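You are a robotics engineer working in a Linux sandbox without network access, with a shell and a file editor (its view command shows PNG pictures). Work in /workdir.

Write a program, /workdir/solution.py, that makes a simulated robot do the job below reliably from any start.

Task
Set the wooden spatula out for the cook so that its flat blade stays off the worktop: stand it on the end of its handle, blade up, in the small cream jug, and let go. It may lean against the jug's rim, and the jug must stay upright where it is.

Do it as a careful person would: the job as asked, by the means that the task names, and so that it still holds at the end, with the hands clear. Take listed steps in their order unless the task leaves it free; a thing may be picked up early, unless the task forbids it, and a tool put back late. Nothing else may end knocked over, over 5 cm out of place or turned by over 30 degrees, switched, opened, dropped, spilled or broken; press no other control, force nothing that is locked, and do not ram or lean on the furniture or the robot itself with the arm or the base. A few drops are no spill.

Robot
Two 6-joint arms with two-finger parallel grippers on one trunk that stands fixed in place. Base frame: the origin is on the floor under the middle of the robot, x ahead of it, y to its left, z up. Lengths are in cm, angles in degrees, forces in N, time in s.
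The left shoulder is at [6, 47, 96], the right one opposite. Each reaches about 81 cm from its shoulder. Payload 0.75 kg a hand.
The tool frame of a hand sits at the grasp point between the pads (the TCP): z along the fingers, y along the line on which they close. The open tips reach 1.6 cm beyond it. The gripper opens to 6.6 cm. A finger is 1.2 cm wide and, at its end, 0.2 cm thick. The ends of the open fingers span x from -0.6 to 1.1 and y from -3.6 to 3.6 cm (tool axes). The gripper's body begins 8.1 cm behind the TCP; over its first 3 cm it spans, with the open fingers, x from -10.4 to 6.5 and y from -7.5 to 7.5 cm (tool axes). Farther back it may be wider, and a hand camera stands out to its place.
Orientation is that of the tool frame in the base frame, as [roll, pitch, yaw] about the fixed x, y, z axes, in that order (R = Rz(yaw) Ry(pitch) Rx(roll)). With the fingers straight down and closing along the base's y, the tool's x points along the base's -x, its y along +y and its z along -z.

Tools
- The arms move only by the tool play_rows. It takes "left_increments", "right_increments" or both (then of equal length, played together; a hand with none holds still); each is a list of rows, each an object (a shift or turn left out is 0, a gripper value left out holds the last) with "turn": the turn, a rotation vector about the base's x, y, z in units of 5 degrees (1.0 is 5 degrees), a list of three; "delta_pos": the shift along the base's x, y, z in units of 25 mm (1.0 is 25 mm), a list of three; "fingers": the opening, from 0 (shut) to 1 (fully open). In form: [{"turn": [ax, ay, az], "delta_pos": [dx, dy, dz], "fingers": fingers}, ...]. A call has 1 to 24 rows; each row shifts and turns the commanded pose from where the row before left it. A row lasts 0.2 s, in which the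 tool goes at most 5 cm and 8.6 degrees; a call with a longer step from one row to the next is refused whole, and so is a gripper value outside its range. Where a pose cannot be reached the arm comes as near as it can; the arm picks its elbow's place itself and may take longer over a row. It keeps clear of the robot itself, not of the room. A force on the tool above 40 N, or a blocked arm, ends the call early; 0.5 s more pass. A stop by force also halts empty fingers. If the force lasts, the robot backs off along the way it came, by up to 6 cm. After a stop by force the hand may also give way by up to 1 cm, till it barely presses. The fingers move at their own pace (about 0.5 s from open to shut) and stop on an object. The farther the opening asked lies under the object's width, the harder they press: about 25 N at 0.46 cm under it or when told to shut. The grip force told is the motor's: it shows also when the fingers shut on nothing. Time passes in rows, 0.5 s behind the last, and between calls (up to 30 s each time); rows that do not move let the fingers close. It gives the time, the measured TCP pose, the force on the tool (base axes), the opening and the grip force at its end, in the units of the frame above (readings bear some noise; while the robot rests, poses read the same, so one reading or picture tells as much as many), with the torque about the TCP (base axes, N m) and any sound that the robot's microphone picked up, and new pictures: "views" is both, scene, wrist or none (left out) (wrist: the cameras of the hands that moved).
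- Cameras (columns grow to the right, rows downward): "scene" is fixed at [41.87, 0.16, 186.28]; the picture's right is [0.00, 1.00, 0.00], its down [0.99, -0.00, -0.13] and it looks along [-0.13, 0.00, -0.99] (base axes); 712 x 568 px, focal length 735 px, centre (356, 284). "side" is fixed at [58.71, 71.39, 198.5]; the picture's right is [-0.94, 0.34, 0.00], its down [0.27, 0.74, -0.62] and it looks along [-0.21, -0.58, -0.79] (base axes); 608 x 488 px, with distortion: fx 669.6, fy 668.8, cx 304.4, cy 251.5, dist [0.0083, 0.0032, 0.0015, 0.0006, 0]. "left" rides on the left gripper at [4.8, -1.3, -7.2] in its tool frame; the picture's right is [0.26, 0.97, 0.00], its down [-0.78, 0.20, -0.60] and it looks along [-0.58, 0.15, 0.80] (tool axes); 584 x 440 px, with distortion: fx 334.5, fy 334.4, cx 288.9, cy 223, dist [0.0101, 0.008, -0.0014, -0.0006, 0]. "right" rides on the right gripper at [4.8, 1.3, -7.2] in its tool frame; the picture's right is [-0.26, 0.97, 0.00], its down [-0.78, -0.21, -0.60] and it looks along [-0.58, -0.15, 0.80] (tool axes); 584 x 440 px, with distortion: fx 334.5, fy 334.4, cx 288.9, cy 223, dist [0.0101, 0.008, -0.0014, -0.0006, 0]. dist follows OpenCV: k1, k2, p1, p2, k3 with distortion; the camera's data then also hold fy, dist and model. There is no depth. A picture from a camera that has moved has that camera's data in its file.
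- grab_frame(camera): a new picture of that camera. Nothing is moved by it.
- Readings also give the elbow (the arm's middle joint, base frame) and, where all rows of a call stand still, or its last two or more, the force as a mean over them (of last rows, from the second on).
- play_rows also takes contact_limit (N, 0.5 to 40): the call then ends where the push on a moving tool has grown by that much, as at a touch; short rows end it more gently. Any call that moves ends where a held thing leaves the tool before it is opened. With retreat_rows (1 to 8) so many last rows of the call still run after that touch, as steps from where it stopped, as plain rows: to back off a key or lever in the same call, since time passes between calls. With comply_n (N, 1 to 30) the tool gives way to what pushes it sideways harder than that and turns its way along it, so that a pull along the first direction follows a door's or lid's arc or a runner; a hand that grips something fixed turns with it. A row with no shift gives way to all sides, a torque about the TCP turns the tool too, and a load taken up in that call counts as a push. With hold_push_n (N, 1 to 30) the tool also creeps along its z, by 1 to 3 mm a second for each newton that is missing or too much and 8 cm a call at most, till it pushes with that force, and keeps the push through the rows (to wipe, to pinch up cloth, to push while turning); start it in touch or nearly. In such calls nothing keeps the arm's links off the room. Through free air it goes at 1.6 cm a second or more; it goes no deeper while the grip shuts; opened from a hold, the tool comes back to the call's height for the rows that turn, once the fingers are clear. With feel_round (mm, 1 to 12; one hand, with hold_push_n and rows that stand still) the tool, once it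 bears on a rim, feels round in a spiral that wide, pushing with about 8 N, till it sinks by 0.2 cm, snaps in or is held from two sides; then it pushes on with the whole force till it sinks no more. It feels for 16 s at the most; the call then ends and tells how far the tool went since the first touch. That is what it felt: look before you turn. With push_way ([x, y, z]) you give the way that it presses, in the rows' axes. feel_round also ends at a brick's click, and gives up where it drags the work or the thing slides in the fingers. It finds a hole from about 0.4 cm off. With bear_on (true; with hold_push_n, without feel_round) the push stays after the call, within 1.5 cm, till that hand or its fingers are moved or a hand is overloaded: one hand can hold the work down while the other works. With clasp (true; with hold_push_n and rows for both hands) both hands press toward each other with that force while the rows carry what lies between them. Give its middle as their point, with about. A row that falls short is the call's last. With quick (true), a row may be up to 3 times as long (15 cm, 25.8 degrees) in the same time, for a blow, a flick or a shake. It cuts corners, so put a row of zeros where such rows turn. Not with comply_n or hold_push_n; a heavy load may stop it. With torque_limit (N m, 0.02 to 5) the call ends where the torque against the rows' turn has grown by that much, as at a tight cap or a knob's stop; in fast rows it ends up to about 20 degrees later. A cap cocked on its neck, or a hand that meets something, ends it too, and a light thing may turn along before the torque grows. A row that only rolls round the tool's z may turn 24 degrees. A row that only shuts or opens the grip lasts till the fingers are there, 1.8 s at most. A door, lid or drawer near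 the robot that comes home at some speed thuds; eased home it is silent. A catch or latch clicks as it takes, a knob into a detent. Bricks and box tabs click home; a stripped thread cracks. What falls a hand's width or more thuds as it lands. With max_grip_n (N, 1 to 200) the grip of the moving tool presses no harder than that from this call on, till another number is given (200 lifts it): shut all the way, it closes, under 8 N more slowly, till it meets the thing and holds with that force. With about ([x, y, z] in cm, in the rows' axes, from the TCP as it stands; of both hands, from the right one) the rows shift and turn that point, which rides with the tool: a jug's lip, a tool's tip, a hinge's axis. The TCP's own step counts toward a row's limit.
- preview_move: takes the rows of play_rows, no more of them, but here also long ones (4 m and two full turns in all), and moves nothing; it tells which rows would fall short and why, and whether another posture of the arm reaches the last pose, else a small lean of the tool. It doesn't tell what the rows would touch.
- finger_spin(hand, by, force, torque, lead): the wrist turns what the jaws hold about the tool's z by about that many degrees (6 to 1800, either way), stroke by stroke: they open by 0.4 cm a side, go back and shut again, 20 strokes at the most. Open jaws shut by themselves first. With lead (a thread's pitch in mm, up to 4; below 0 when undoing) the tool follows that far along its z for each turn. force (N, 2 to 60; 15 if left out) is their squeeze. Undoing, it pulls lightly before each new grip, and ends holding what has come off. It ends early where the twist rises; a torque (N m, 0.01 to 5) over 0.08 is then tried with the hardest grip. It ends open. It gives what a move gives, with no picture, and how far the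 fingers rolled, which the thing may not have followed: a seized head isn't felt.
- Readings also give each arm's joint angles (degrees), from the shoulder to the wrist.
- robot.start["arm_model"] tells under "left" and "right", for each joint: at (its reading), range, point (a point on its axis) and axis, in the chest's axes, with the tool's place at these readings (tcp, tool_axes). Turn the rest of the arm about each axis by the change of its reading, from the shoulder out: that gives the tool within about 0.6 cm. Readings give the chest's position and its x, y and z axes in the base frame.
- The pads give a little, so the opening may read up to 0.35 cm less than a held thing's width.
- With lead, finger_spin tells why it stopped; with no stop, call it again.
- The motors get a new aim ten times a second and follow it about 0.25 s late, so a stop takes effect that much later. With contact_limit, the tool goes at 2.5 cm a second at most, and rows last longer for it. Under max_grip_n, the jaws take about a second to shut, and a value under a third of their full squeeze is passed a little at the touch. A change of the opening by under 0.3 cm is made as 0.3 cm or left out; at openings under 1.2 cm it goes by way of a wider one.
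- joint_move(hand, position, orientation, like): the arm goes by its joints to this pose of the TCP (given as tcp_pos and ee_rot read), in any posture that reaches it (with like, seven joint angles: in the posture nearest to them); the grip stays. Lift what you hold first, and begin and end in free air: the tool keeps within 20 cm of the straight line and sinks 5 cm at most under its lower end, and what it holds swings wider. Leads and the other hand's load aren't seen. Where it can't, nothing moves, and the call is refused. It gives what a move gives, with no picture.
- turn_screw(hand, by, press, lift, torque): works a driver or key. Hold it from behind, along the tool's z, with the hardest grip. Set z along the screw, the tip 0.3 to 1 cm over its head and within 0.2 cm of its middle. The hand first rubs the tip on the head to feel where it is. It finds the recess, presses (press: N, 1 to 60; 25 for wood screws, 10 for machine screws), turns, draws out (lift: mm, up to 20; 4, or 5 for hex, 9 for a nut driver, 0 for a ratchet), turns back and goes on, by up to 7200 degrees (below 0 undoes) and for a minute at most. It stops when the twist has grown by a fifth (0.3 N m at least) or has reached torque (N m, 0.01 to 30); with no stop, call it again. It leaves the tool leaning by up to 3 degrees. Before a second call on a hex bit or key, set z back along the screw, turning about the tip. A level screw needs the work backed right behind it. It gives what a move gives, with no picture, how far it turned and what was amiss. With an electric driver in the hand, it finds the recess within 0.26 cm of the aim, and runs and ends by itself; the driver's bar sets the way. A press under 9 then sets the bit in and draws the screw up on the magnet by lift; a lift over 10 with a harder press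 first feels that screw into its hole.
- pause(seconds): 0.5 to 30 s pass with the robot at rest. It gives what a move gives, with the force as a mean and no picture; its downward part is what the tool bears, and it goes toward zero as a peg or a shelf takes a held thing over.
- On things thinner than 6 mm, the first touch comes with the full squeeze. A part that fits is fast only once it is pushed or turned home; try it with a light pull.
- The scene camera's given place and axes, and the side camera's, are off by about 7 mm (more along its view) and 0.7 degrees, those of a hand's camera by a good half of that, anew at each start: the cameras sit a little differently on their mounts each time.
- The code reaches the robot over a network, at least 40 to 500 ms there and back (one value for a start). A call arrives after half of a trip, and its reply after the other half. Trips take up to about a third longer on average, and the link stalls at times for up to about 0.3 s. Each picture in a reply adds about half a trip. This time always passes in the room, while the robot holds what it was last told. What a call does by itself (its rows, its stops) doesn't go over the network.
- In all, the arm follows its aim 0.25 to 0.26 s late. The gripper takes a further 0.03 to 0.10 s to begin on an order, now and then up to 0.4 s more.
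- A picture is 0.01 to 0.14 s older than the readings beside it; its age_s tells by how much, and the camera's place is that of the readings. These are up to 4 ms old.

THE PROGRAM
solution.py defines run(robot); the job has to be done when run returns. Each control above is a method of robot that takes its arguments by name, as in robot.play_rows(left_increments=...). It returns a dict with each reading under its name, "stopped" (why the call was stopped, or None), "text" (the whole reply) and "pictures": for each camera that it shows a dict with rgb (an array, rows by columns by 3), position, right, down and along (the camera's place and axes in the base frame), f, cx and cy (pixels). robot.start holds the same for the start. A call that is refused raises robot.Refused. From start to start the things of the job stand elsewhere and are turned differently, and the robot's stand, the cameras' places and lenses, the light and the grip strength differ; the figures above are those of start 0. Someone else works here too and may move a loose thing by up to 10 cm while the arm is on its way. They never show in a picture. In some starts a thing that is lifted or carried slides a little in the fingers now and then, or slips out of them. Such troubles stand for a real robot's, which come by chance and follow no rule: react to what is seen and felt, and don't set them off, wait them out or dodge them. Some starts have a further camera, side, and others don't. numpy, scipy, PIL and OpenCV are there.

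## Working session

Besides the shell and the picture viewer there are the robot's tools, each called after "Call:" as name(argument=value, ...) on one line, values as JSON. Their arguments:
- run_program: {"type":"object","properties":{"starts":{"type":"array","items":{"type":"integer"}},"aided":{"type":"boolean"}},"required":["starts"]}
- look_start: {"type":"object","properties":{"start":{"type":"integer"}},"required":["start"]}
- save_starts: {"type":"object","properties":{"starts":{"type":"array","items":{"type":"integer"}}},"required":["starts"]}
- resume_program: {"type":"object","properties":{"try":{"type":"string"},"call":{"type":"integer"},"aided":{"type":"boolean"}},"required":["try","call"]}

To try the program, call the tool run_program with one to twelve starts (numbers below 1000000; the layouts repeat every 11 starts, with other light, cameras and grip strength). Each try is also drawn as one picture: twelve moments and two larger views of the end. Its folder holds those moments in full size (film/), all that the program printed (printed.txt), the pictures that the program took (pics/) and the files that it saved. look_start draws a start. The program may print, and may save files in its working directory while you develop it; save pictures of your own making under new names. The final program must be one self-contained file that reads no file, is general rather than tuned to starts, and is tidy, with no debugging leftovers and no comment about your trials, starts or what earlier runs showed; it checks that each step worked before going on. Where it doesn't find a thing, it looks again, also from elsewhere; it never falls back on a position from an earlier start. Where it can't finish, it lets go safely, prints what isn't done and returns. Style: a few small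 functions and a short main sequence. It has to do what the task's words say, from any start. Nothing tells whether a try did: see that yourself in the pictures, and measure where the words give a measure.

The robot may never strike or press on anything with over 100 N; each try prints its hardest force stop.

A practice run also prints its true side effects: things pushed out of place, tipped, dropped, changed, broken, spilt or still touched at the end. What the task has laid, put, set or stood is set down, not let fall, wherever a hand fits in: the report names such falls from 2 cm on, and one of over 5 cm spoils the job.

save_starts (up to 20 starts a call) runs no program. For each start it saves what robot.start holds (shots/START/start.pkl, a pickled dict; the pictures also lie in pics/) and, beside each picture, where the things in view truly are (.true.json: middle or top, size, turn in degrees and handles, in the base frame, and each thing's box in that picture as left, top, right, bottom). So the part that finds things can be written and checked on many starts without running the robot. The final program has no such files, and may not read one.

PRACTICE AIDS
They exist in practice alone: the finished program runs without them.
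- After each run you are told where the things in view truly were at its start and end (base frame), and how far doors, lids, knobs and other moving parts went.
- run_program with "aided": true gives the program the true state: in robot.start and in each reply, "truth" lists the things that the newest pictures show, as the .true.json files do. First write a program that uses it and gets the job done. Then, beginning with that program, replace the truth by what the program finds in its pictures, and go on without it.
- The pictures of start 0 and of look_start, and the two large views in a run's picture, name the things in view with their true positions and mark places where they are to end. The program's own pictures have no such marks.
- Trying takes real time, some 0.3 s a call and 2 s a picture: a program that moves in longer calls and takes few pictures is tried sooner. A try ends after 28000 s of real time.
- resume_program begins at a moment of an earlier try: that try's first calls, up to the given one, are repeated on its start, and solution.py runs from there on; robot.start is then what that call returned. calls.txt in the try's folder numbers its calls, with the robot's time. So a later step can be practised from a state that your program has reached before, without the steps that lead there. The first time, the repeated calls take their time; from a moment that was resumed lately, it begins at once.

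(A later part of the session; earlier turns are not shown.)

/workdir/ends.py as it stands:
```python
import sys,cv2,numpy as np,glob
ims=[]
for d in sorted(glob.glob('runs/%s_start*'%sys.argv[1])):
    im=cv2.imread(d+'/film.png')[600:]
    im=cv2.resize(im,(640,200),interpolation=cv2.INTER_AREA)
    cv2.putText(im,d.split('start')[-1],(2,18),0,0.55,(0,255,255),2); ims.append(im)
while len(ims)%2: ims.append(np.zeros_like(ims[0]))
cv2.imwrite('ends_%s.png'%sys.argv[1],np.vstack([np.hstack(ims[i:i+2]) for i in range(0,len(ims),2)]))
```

View /workdir/ends_018.png

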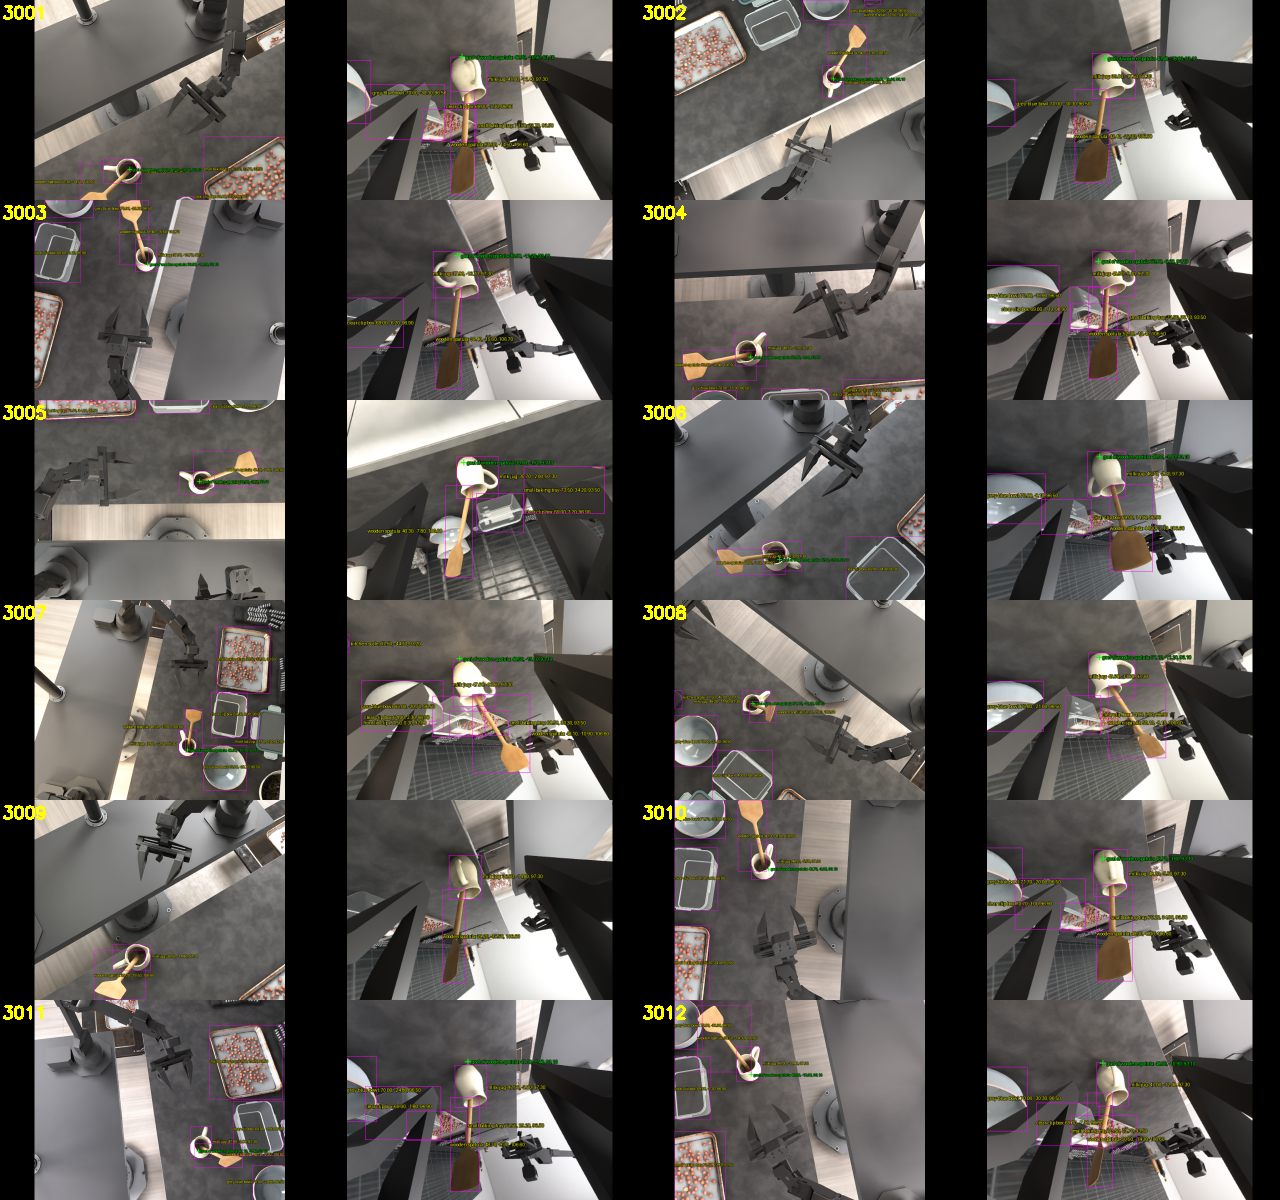

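Call:
run_program(starts=[41377,52914,68203,77450,90121,123456,234571,345682,456799,567803,678915,789020])

```text
start 41377: the program ran to its end; ended at 188 s after 94 calls; force stops 0; side effects: none; picture: runs/019_start41377/film.png
truly, at the start (base frame, cm): wooden spatula middle [39.9, 8.9, 92.9], turned -102.0 degrees; milk jug top [36.8, -13.0, 93.1], turned -95.0 degrees; milk jug middle [36.6, -14.8, 97.3], turned -95.0 degrees; clear clip box middle [69.0, -9.6, 96.9], turned -90.0 degrees; grey-blue bowl middle [70.0, -32.6, 96.5], turned -90.0 degrees
truly, at the end (base frame, cm): wooden spatula middle [39.3, -16.4, 106.6], turned -58.0 degrees; milk jug top [36.8, -13.0, 93.1], turned -95.0 degrees; milk jug middle [36.6, -14.8, 97.3], turned -95.0 degrees; grey-blue bowl middle [70.0, -32.6, 96.5], turned -90.0 degrees; kitchen scale tare button middle [63.9, -62.1, 94.2], slid to -0.0 (shut 0.0, open 0.2)
truly, parts that move: cutlery drawer slides from 0 (shut) to 420 (open) mm: 0 at the start, 0 to 0 on the way, 0 at the end; front lid clip turns from 0 (shut) to 90 (open) degrees: 0 at the start, 0 to 0 on the way, 0 at the end; kitchen scale tare button slides from 0 (shut) to 2 (open) mm: -0 at the start, -0 to -0 on the way, -0 at the end
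Setback: the spatula is not where it was seen
Done: the spatula stands in the jug.

start 52914: the program ran to its end; ended at 114 s after 73 calls; force stops 0; side effects: none; picture: runs/019_start52914/film.png
truly, at the start (base frame, cm): wooden spatula middle [38.6, 20.9, 92.9], turned -99.0 degrees; milk jug top [48.6, -15.1, 93.1], turned 123.0 degrees; milk jug middle [47.6, -13.6, 97.3], turned 123.0 degrees; clear clip box middle [64.0, 2.3, 96.9], turned -90.0 degrees; grey-blue bowl middle [65.0, -20.7, 96.5], turned -90.0 degrees
truly, at the end (base frame, cm): wooden spatula middle [47.9, -10.9, 106.6], turned 101.0 degrees; milk jug top [48.6, -15.1, 93.1], turned 123.0 degrees; clear clip box middle [64.0, 2.3, 96.9], turned -90.0 degrees; milk jug middle [47.6, -13.6, 97.3], turned 123.0 degrees; kitchen scale tare button middle [58.9, -50.2, 94.2], slid to -0.0 (shut 0.0, open 0.2); kitchen scale middle [67.5, -44.7, 93.2], turned -90.0 degrees; grey-blue bowl middle [65.0, -20.7, 96.5], turned -90.0 degrees; front lid clip middle [77.5, 0.3, 92.9], turned to 0.0 degrees (shut 0.0, open 90.0); small baking tray middle [68.5, 33.3, 93.5], turned -88.0 degrees
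truly, parts that move: kitchen scale tare button slides from 0 (shut) to 2 (open) mm: -0 at the start, -0 to -0 on the way, -0 at the end; cutlery drawer slides from 0 (shut) to 420 (open) mm: 0 at the start, 0 to 0 on the way, 0 at the end; front lid clip turns from 0 (shut) to 90 (open) degrees: 0 at the start, 0 to 0 on the way, 0 at the end; right lid clip turns from 0 (shut) to 90 (open) degrees: 0 at the start, 0 to 0 on the way, 0 at the end
Done: the spatula stands in the jug.

start 68203: the program ran to its end; ended at 183 s after 107 calls; force stops 0; side effects: none; picture: runs/019_start68203/film.png
truly, at the start (base frame, cm): wooden spatula middle [45.4, 16.2, 92.9], turned -166.0 degrees; milk jug top [45.0, -3.0, 93.1], turned 22.0 degrees; milk jug middle [46.7, -2.3, 97.3], turned 22.0 degrees; clear clip box middle [69.0, 14.9, 96.9], turned -90.0 degrees
truly, at the end (base frame, cm): wooden spatula middle [44.2, -7.1, 106.6], turned -96.0 degrees; milk jug top [45.0, -3.0, 93.1], turned 21.0 degrees; milk jug middle [46.7, -2.3, 97.3], turned 21.0 degrees; kitchen scale tare button middle [63.9, -37.6, 94.2], slid to -0.0 (shut 0.0, open 0.2); clear clip box middle [69.0, 14.9, 96.9], turned -90.0 degrees; kitchen scale middle [72.5, -32.1, 93.2], turned -90.0 degrees; grey-blue bowl middle [70.0, -8.1, 96.5], turned -90.0 degrees
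truly, parts that move: kitchen scale tare button slides from 0 (shut) to 2 (open) mm: -0 at the start, -0 to -0 on the way, -0 at the end; front lid clip turns from 0 (shut) to 90 (open) degrees: 0 at the start, 0 to 0 on the way, 0 at the end
Setback: the spatula slipped out of the fingers
Done: the spatula stands in the jug.

start 77450: the program ran to its end; ended at 228 s after 133 calls; force stops 0; side effects: none; picture: runs/019_start77450/film.png
truly, at the start (base frame, cm): wooden spatula middle [52.2, 12.1, 92.9], turned -94.0 degrees; milk jug top [40.4, -18.6, 93.1], turned 142.0 degrees; milk jug middle [39.0, -17.5, 97.3], turned 142.0 degrees; hob four zone key middle [43.9, 92.0, 92.9], slid to -0.0 (shut 0.0, open 0.2); hob three zone key middle [43.9, 96.0, 92.9], slid to -0.0 (shut 0.0, open 0.2); hob two zone key middle [43.9, 100.0, 92.9], slid to -0.0 (shut 0.0, open 0.2); oven function knob middle [33.9, 83.7, 74.9], turned to 135.0 degrees (shut 0.0, open 315.0); hob one zone key middle [43.9, 104.0, 92.9], slid to -0.0 (shut 0.0, open 0.2)
truly, at the end (base frame, cm): wooden spatula middle [40.8, -14.4, 106.6], turned 89.0 degrees; milk jug top [40.4, -18.6, 93.1], turned 142.0 degrees; milk jug middle [39.0, -17.5, 97.3], turned 142.0 degrees; clear clip box middle [69.0, -7.3, 96.9], turned -90.0 degrees; kitchen scale tare button middle [63.9, -59.8, 94.2], slid to -0.0 (shut 0.0, open 0.2); small baking tray middle [73.5, 23.7, 93.5], turned -88.0 degrees
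truly, parts that move: hob four zone key slides from 0 (shut) to 2 (open) mm: -0 at the start, -0 to -0 on the way, -0 at the end; hob three zone key slides from 0 (shut) to 2 (open) mm: -0 at the start, -0 to -0 on the way, -0 at the end; hob two zone key slides from 0 (shut) to 2 (open) mm: -0 at the start, -0 to -0 on the way, -0 at the end; oven function knob turns from 0 (shut) to 315 (open) degrees: 135 at the start, 135 to 135 on the way, 135 at the end; hob one zone key slides from 0 (shut) to 2 (open) mm: -0 at the start, -0 to -0 on the way, -0 at the end; front lid clip turns from 0 (shut) to 90 (open) degrees: 0 at the start, 0 to 0 on the way, 0 at the end; left lid clip turns from 0 (shut) to 90 (open) degrees: 0 at the start, 0 to 0 on the way, 0 at the end; cutlery drawer slides from 0 (shut) to 420 (open) mm: 0 at the start, 0 to 0 on the way, 0 at the end
Setback: the spatula is not where it was seen
Done: the spatula stands in the jug.

start 90121: the program ran to its end; ended at 131 s after 73 calls; force stops 0; side effects: none; picture: runs/019_start90121/film.png
truly, at the start (base frame, cm): wooden spatula middle [40.3, 13.4, 92.9], turned -68.0 degrees; milk jug top [48.0, -10.9, 93.1], turned -123.0 degrees; milk jug middle [47.0, -12.4, 97.3], turned -123.0 degrees; clear clip box middle [69.0, -7.3, 96.9], turned -90.0 degrees
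truly, at the end (base frame, cm): wooden spatula middle [50.2, -14.5, 106.6], turned -61.0 degrees; milk jug top [48.0, -10.9, 93.1], turned -123.0 degrees; milk jug middle [47.0, -12.4, 97.3], turned -123.0 degrees; clear clip box middle [69.0, -7.3, 96.9], turned -90.0 degrees; grey-blue bowl middle [70.0, -30.3, 96.5], turned -90.0 degrees; small baking tray middle [73.5, 23.7, 93.5], turned -88.0 degrees; kitchen scale tare button middle [63.9, -59.8, 94.2], slid to -0.0 (shut 0.0, open 0.2)
truly, parts that move: cutlery drawer slides from 0 (shut) to 420 (open) mm: 0 at the start, 0 to 0 on the way, 0 at the end; kitchen scale tare button slides from 0 (shut) to 2 (open) mm: -0 at the start, -0 to -0 on the way, -0 at the end; front lid clip turns from 0 (shut) to 90 (open) degrees: 0 at the start, 0 to 0 on the way, 0 at the end
Done: the spatula stands in the jug.

start 123456: the program ran to its end; ended at 143 s after 79 calls; force stops 0; side effects: none; picture: runs/019_start123456/film.png
truly, at the start (base frame, cm): wooden spatula middle [45.4, 16.2, 92.9], turned -166.0 degrees; milk jug top [45.0, -3.0, 93.1], turned 22.0 degrees; milk jug middle [46.7, -2.3, 97.3], turned 22.0 degrees; grey-blue bowl middle [70.0, -8.1, 96.5], turned -90.0 degrees
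truly, at the end (base frame, cm): wooden spatula middle [45.3, -7.2, 106.6], turned -82.0 degrees; milk jug top [45.0, -3.0, 93.1], turned 21.0 degrees; milk jug middle [46.7, -2.3, 97.3], turned 21.0 degrees; kitchen scale tare button middle [63.9, -37.6, 94.2], slid to -0.0 (shut 0.0, open 0.2); clear clip box middle [69.0, 14.9, 96.9], turned -90.0 degrees; kitchen scale middle [72.5, -32.1, 93.2], turned -90.0 degrees; grey-blue bowl middle [70.0, -8.1, 96.5], turned -90.0 degrees
truly, parts that move: kitchen scale tare button slides from 0 (shut) to 2 (open) mm: -0 at the start, -0 to -0 on the way, -0 at the end; front lid clip turns from 0 (shut) to 90 (open) degrees: 0 at the start, 0 to 0 on the way, 0 at the end
Done: the spatula stands in the jug.

start 234571: the program ran to its end; ended at 207 s after 108 calls; force stops 0; side effects: none; picture: runs/019_start234571/film.png
truly, at the start (base frame, cm): wooden spatula middle [49.7, 18.5, 92.9], turned 89.0 degrees; milk jug middle [48.2, -5.5, 97.3], turned -106.0 degrees
truly, at the end (base frame, cm): wooden spatula middle [49.5, -8.0, 106.6], turned -75.0 degrees; milk jug middle [48.2, -5.5, 97.3], turned -106.0 degrees; clear clip box middle [70.7, 3.0, 96.9], turned -90.0 degrees; grey-blue bowl middle [71.7, -20.0, 96.5], turned -90.0 degrees; small baking tray middle [75.2, 34.0, 93.5], turned -88.0 degrees
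truly, parts that move: front lid clip turns from 0 (shut) to 90 (open) degrees: 0 at the start, 0 to 0 on the way, 0 at the end; cutlery drawer slides from 0 (shut) to 420 (open) mm: 0 at the start, 0 to 0 on the way, 0 at the end; left lid clip turns from 0 (shut) to 90 (open) degrees: 0 at the start, 0 to 0 on the way, 0 at the end
Setback: the spatula slipped out of the fingers
Done: the spatula stands in the jug.

start 345682: the program ran to its end; ended at 239 s after 124 calls; force stops 0; side effects: none; picture: runs/019_start345682/film.png
truly, at the start (base frame, cm): wooden spatula middle [49.7, 18.5, 92.9], turned 89.0 degrees; milk jug top [48.7, -3.8, 93.1], turned -106.0 degrees; milk jug middle [48.2, -5.6, 97.3], turned -106.0 degrees
truly, at the end (base frame, cm): wooden spatula middle [49.2, -8.0, 106.6], turned -79.0 degrees; milk jug top [48.7, -3.8, 93.1], turned -106.0 degrees; milk jug middle [48.2, -5.5, 97.3], turned -106.0 degrees; clear clip box middle [70.7, 3.0, 96.9], turned -90.0 degrees; grey-blue bowl middle [71.7, -20.0, 96.5], turned -90.0 degrees; small baking tray middle [75.2, 34.0, 93.5], turned -88.0 degrees
truly, parts that move: cutlery drawer slides from 0 (shut) to 420 (open) mm: 0 at the start, 0 to 0 on the way, 0 at the end; front lid clip turns from 0 (shut) to 90 (open) degrees: 0 at the start, 0 to 0 on the way, 0 at the end; left lid clip turns from 0 (shut) to 90 (open) degrees: 0 at the start, 0 to 0 on the way, 0 at the end
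Setback: the spatula is not where it was seen
Setback: the spatula slipped out of the fingers
Done: the spatula stands in the jug.

start 456799: the program ran to its end; ended at 130 s after 78 calls; force stops 0; side effects: none; picture: runs/019_start456799/film.png
truly, at the start (base frame, cm): wooden spatula middle [45.8, 24.6, 92.9], turned 51.0 degrees; milk jug top [39.0, -3.7, 93.1], turned 66.0 degrees; milk jug middle [39.7, -2.0, 97.3], turned 66.0 degrees; kitchen scale tare button middle [63.9, -49.3, 94.2], slid to -0.0 (shut 0.0, open 0.2)
truly, at the end (base frame, cm): wooden spatula middle [40.6, -7.7, 106.6], turned -70.0 degrees; milk jug top [39.0, -3.7, 93.1], turned 66.0 degrees; milk jug middle [39.7, -2.0, 97.3], turned 66.0 degrees; clear clip box middle [69.0, 3.2, 96.9], turned -90.0 degrees; grey-blue bowl middle [70.0, -19.8, 96.5], turned -90.0 degrees; kitchen scale tare button middle [63.9, -49.3, 94.2], slid to -0.0 (shut 0.0, open 0.2); small baking tray middle [73.5, 34.2, 93.5], turned -88.0 degrees
truly, parts that move: kitchen scale tare button slides from 0 (shut) to 2 (open) mm: -0 at the start, -0 to -0 on the way, -0 at the end; cutlery drawer slides from 0 (shut) to 420 (open) mm: 0 at the start, 0 to 0 on the way, 0 at the end; front lid clip turns from 0 (shut) to 90 (open) degrees: 0 at the start, 0 to 0 on the way, 0 at the end
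Done: the spatula stands in the jug.

start 567803: the program ran to its end; ended at 189 s after 103 calls; force stops 0; side effects: none; picture: runs/019_start567803/film.png
truly, at the start (base frame, cm): wooden spatula middle [47.2, 27.3, 92.9], turned -101.0 degrees; milk jug top [51.1, -12.2, 93.1], turned 167.0 degrees; milk jug middle [49.3, -11.8, 97.3], turned 167.0 degrees
truly, at the end (base frame, cm): wooden spatula middle [49.8, -8.2, 106.7], turned 115.0 degrees; milk jug top [51.1, -12.2, 93.1], turned 167.0 degrees; milk jug middle [49.3, -11.8, 97.3], turned 167.0 degrees; clear clip box middle [74.0, 2.0, 96.9], turned -90.0 degrees; grey-blue bowl middle [75.0, -21.0, 96.5], turned -90.0 degrees; kitchen scale middle [77.5, -45.0, 93.2], turned -90.0 degrees
truly, parts that move: cutlery drawer slides from 0 (shut) to 420 (open) mm: 0 at the start, 0 to 0 on the way, 0 at the end; front lid clip turns from 0 (shut) to 90 (open) degrees: 0 at the start, 0 to 0 on the way, 0 at the end
Setback: the spatula slipped out of the fingers
Done: the spatula stands in the jug.

start 678915: the program ran to its end; ended at 157 s after 90 calls; force stops 0; side effects: none; picture: runs/019_start678915/film.png
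truly, at the start (base frame, cm): wooden spatula middle [39.9, 8.9, 92.9], turned -102.0 degrees; milk jug top [36.8, -13.0, 93.1], turned -95.0 degrees; milk jug middle [36.6, -14.8, 97.3], turned -95.0 degrees
truly, at the end (base frame, cm): wooden spatula middle [38.2, -17.0, 106.6], turned -72.0 degrees; milk jug top [36.8, -13.0, 93.1], turned -95.0 degrees; milk jug middle [36.6, -14.8, 97.3], turned -95.0 degrees; grey-blue bowl middle [70.0, -32.6, 96.5], turned -90.0 degrees; kitchen scale tare button middle [63.9, -62.1, 94.2], slid to -0.0 (shut 0.0, open 0.2)
truly, parts that move: cutlery drawer slides from 0 (shut) to 420 (open) mm: 0 at the start, 0 to 0 on the way, 0 at the end; front lid clip turns from 0 (shut) to 90 (open) degrees: 0 at the start, 0 to 0 on the way, 0 at the end; left lid clip turns from 0 (shut) to 90 (open) degrees: 0 at the start, 0 to 0 on the way, 0 at the end; kitchen scale tare button slides from 0 (shut) to 2 (open) mm: -0 at the start, -0 to -0 on the way, -0 at the end
Setback: the spatula is not where it was seen
Done: the spatula stands in the jug.

start 789020: the program ran to its end; ended at 161 s after 87 calls; force stops 0; side effects: none; picture: runs/019_start789020/film.png
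truly, at the start (base frame, cm): wooden spatula middle [47.5, 19.1, 92.9], turned 99.0 degrees; milk jug top [50.8, -6.3, 93.1], turned 137.0 degrees; milk jug middle [49.5, -5.1, 97.3], turned 137.0 degrees
truly, at the end (base frame, cm): wooden spatula middle [50.8, -2.1, 106.6], turned 93.0 degrees; milk jug top [50.8, -6.3, 93.1], turned 137.0 degrees; milk jug middle [49.5, -5.1, 97.3], turned 137.0 degrees; clear clip box middle [69.0, 7.1, 96.9], turned -90.0 degrees; small baking tray middle [73.5, 38.1, 93.5], turned -88.0 degrees; front lid clip middle [82.5, 5.1, 92.9], turned to 0.0 degrees (shut 0.0, open 90.0); grey-blue bowl middle [70.0, -15.9, 96.5], turned -90.0 degrees
truly, parts that move: kitchen scale tare button slides from 0 (shut) to 2 (open) mm: -0 at the start, -0 to -0 on the way, -0 at the end; cutlery drawer slides from 0 (shut) to 420 (open) mm: 0 at the start, 0 to 0 on the way, 0 at the end; front lid clip turns from 0 (shut) to 90 (open) degrees: 0 at the start, 0 to 0 on the way, 0 at the end; left lid clip turns from 0 (shut) to 90 (open) degrees: 0 at the start, 0 to 0 on the way, 0 at the end; right lid clip turns from 0 (shut) to 90 (open) degrees: 0 at the start, 0 to 0 on the way, 0 at the end
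Done: the spatula stands in the jug.
```

```bash
cd /workdir && python3 ends.py 019 && cmp solution.py dev/final.py && echo same && grep -h Setback runs/01[789]_start*/printed.txt | sort | uniq -c && grep -l slipped runs/01[789]_start*/printed.txt | wc -l && grep -lE "not where|did not shut" runs/01[789]_start*/printed.txt | wc -l && grep -h Done runs/01[789]_start*/printed.txt | wc -l && grep -nE "open\(|pickle|truth|import " solution.py
```

```text
same
      1 Setback: the fingers did not shut on the handle
      9 Setback: the spatula is not where it was seen
      6 Setback: the spatula slipped out of the fingers
6
10
36
7:import contextlib
8:from collections import namedtuple
9:from itertools import combinations, product
11:import cv2
12:import numpy as np
13:from numpy.linalg import norm
14:from scipy.spatial.transform import Rotation
```

View /workdir/ends_019.png

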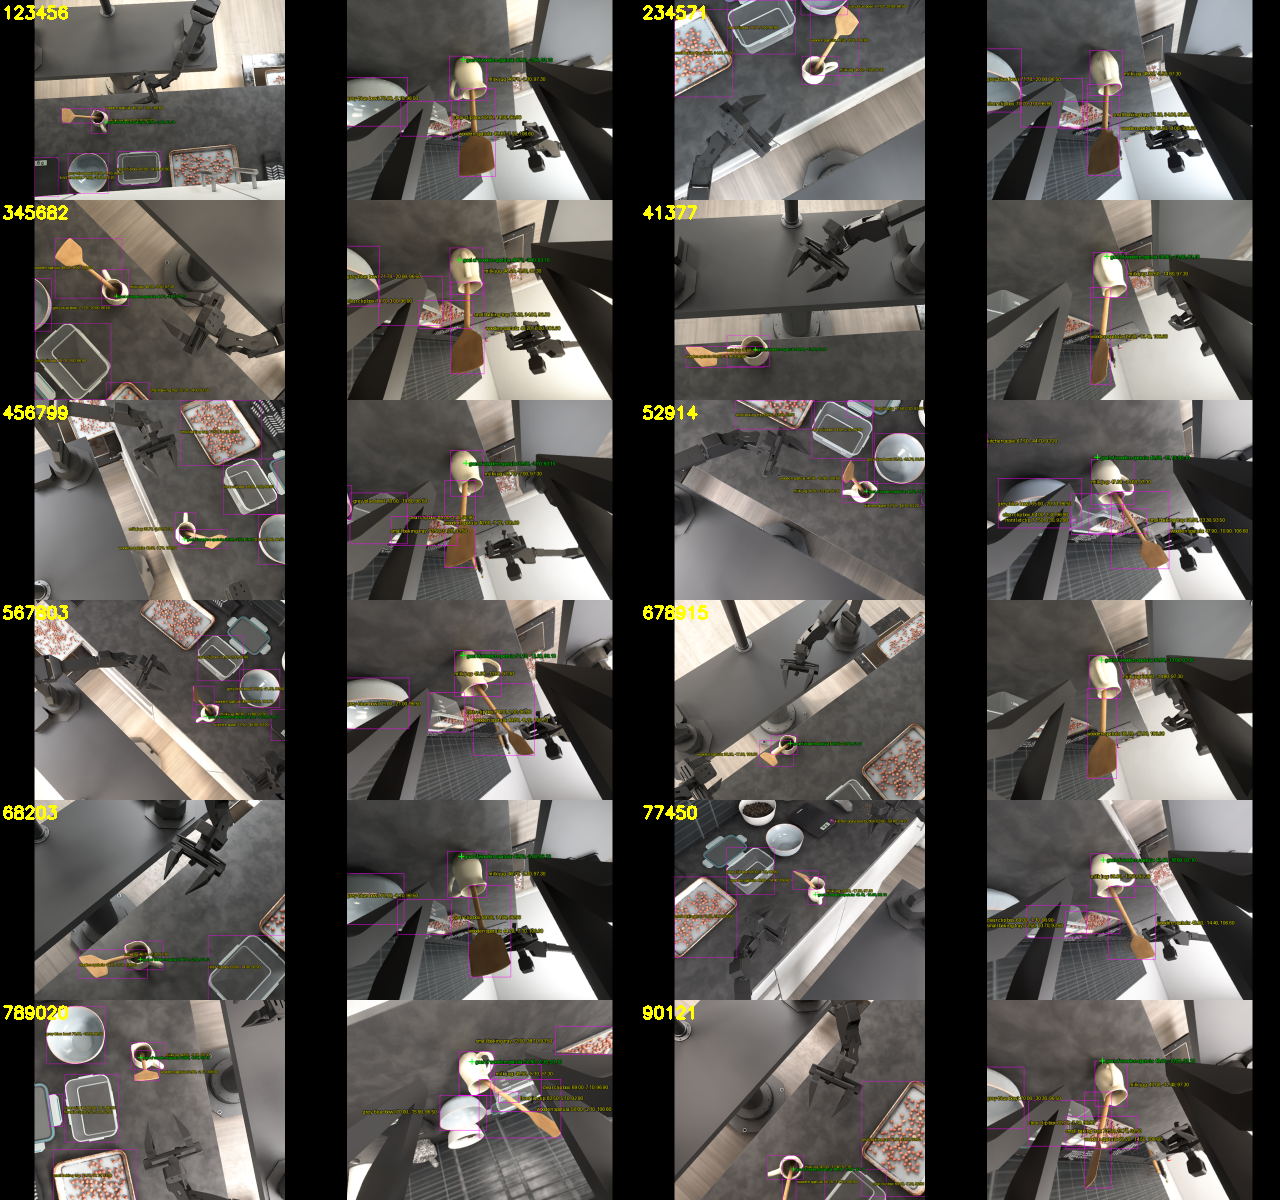

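View /workdir/runs/019_start77450/film.png

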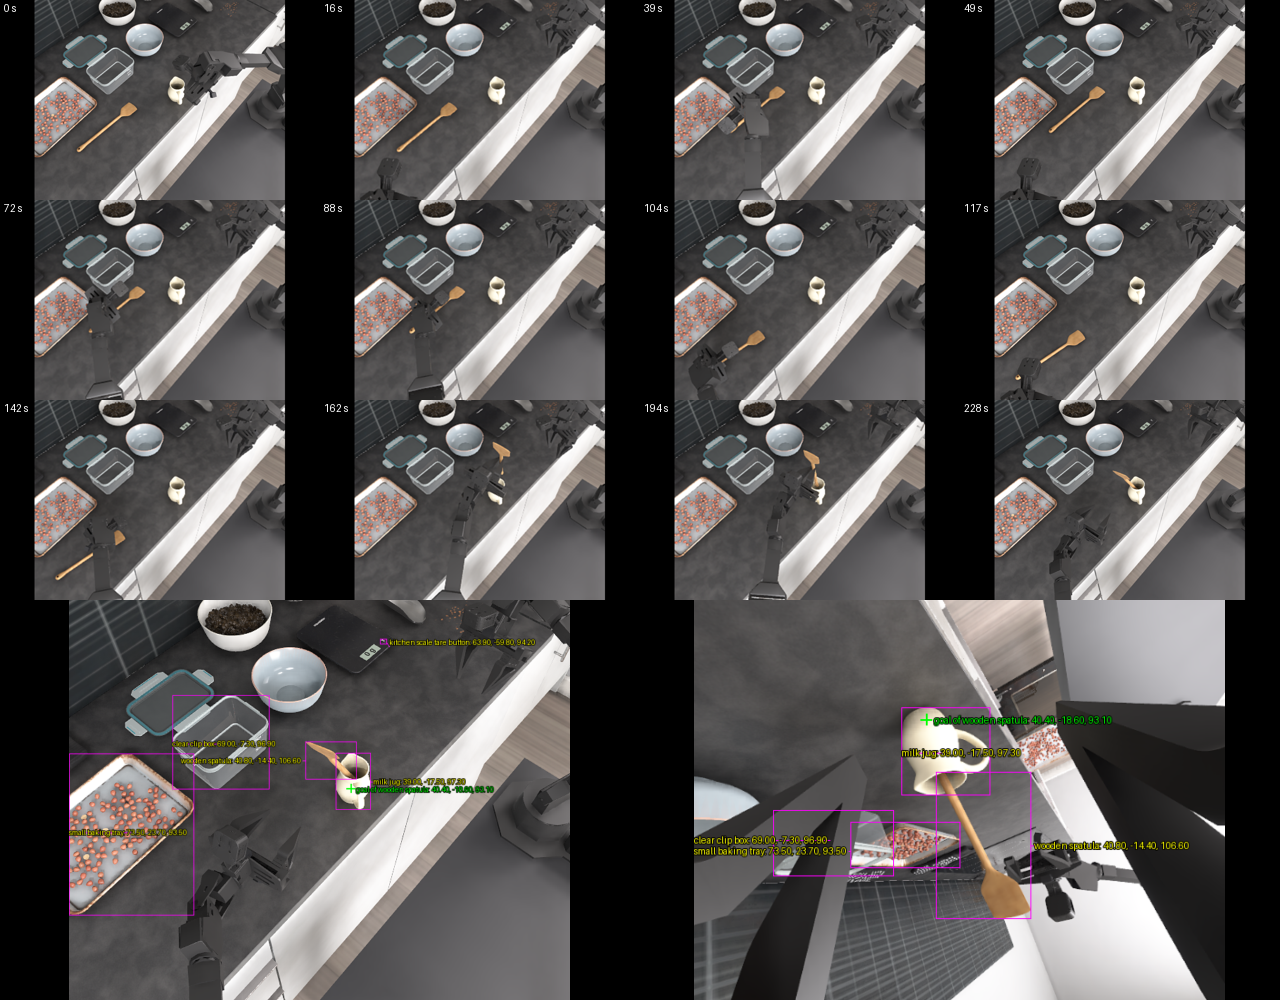

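View /workdir/runs/019_start345682/film.png

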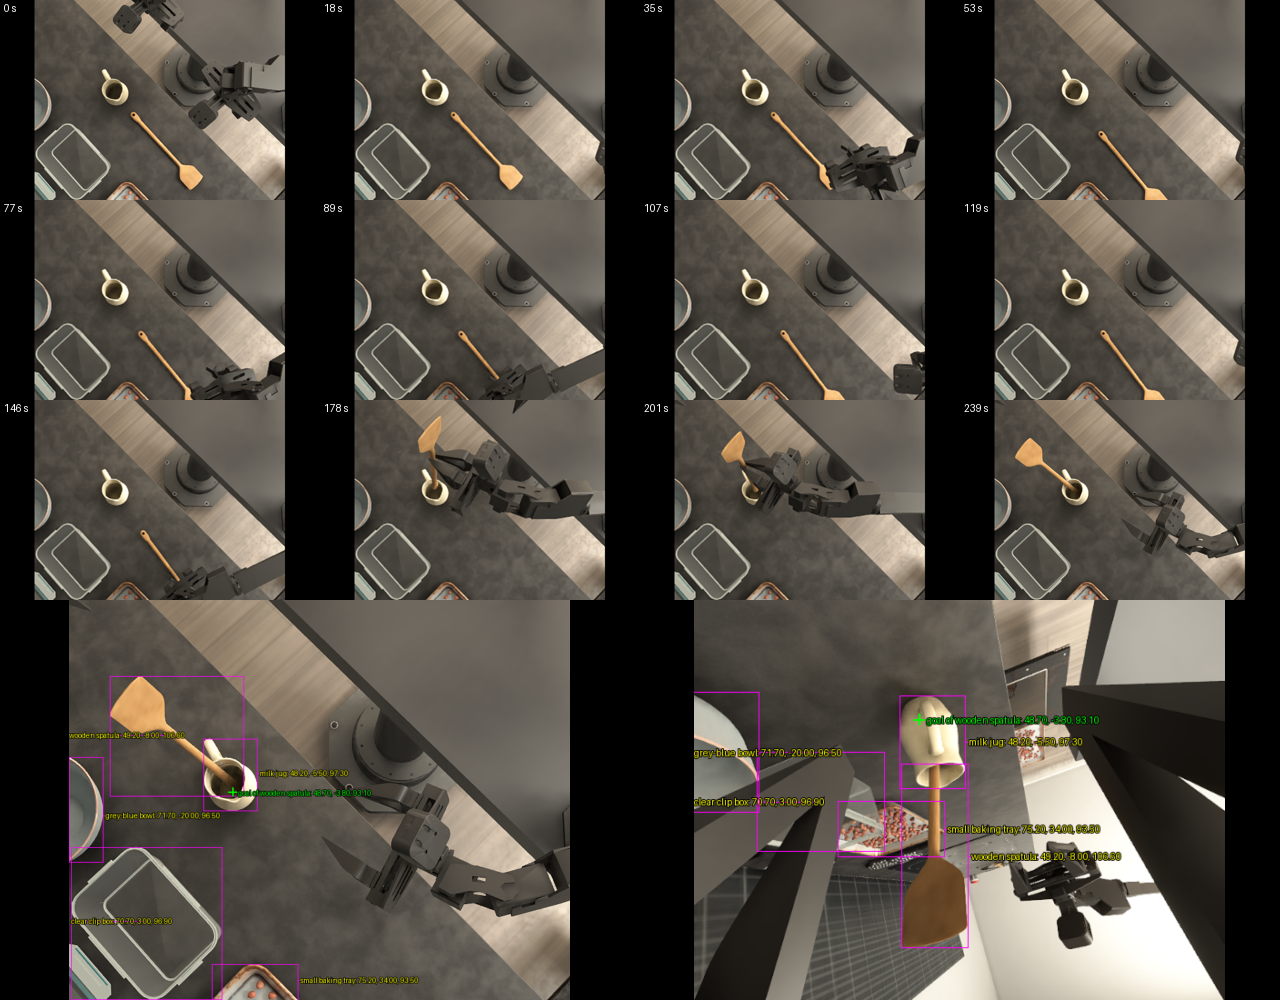

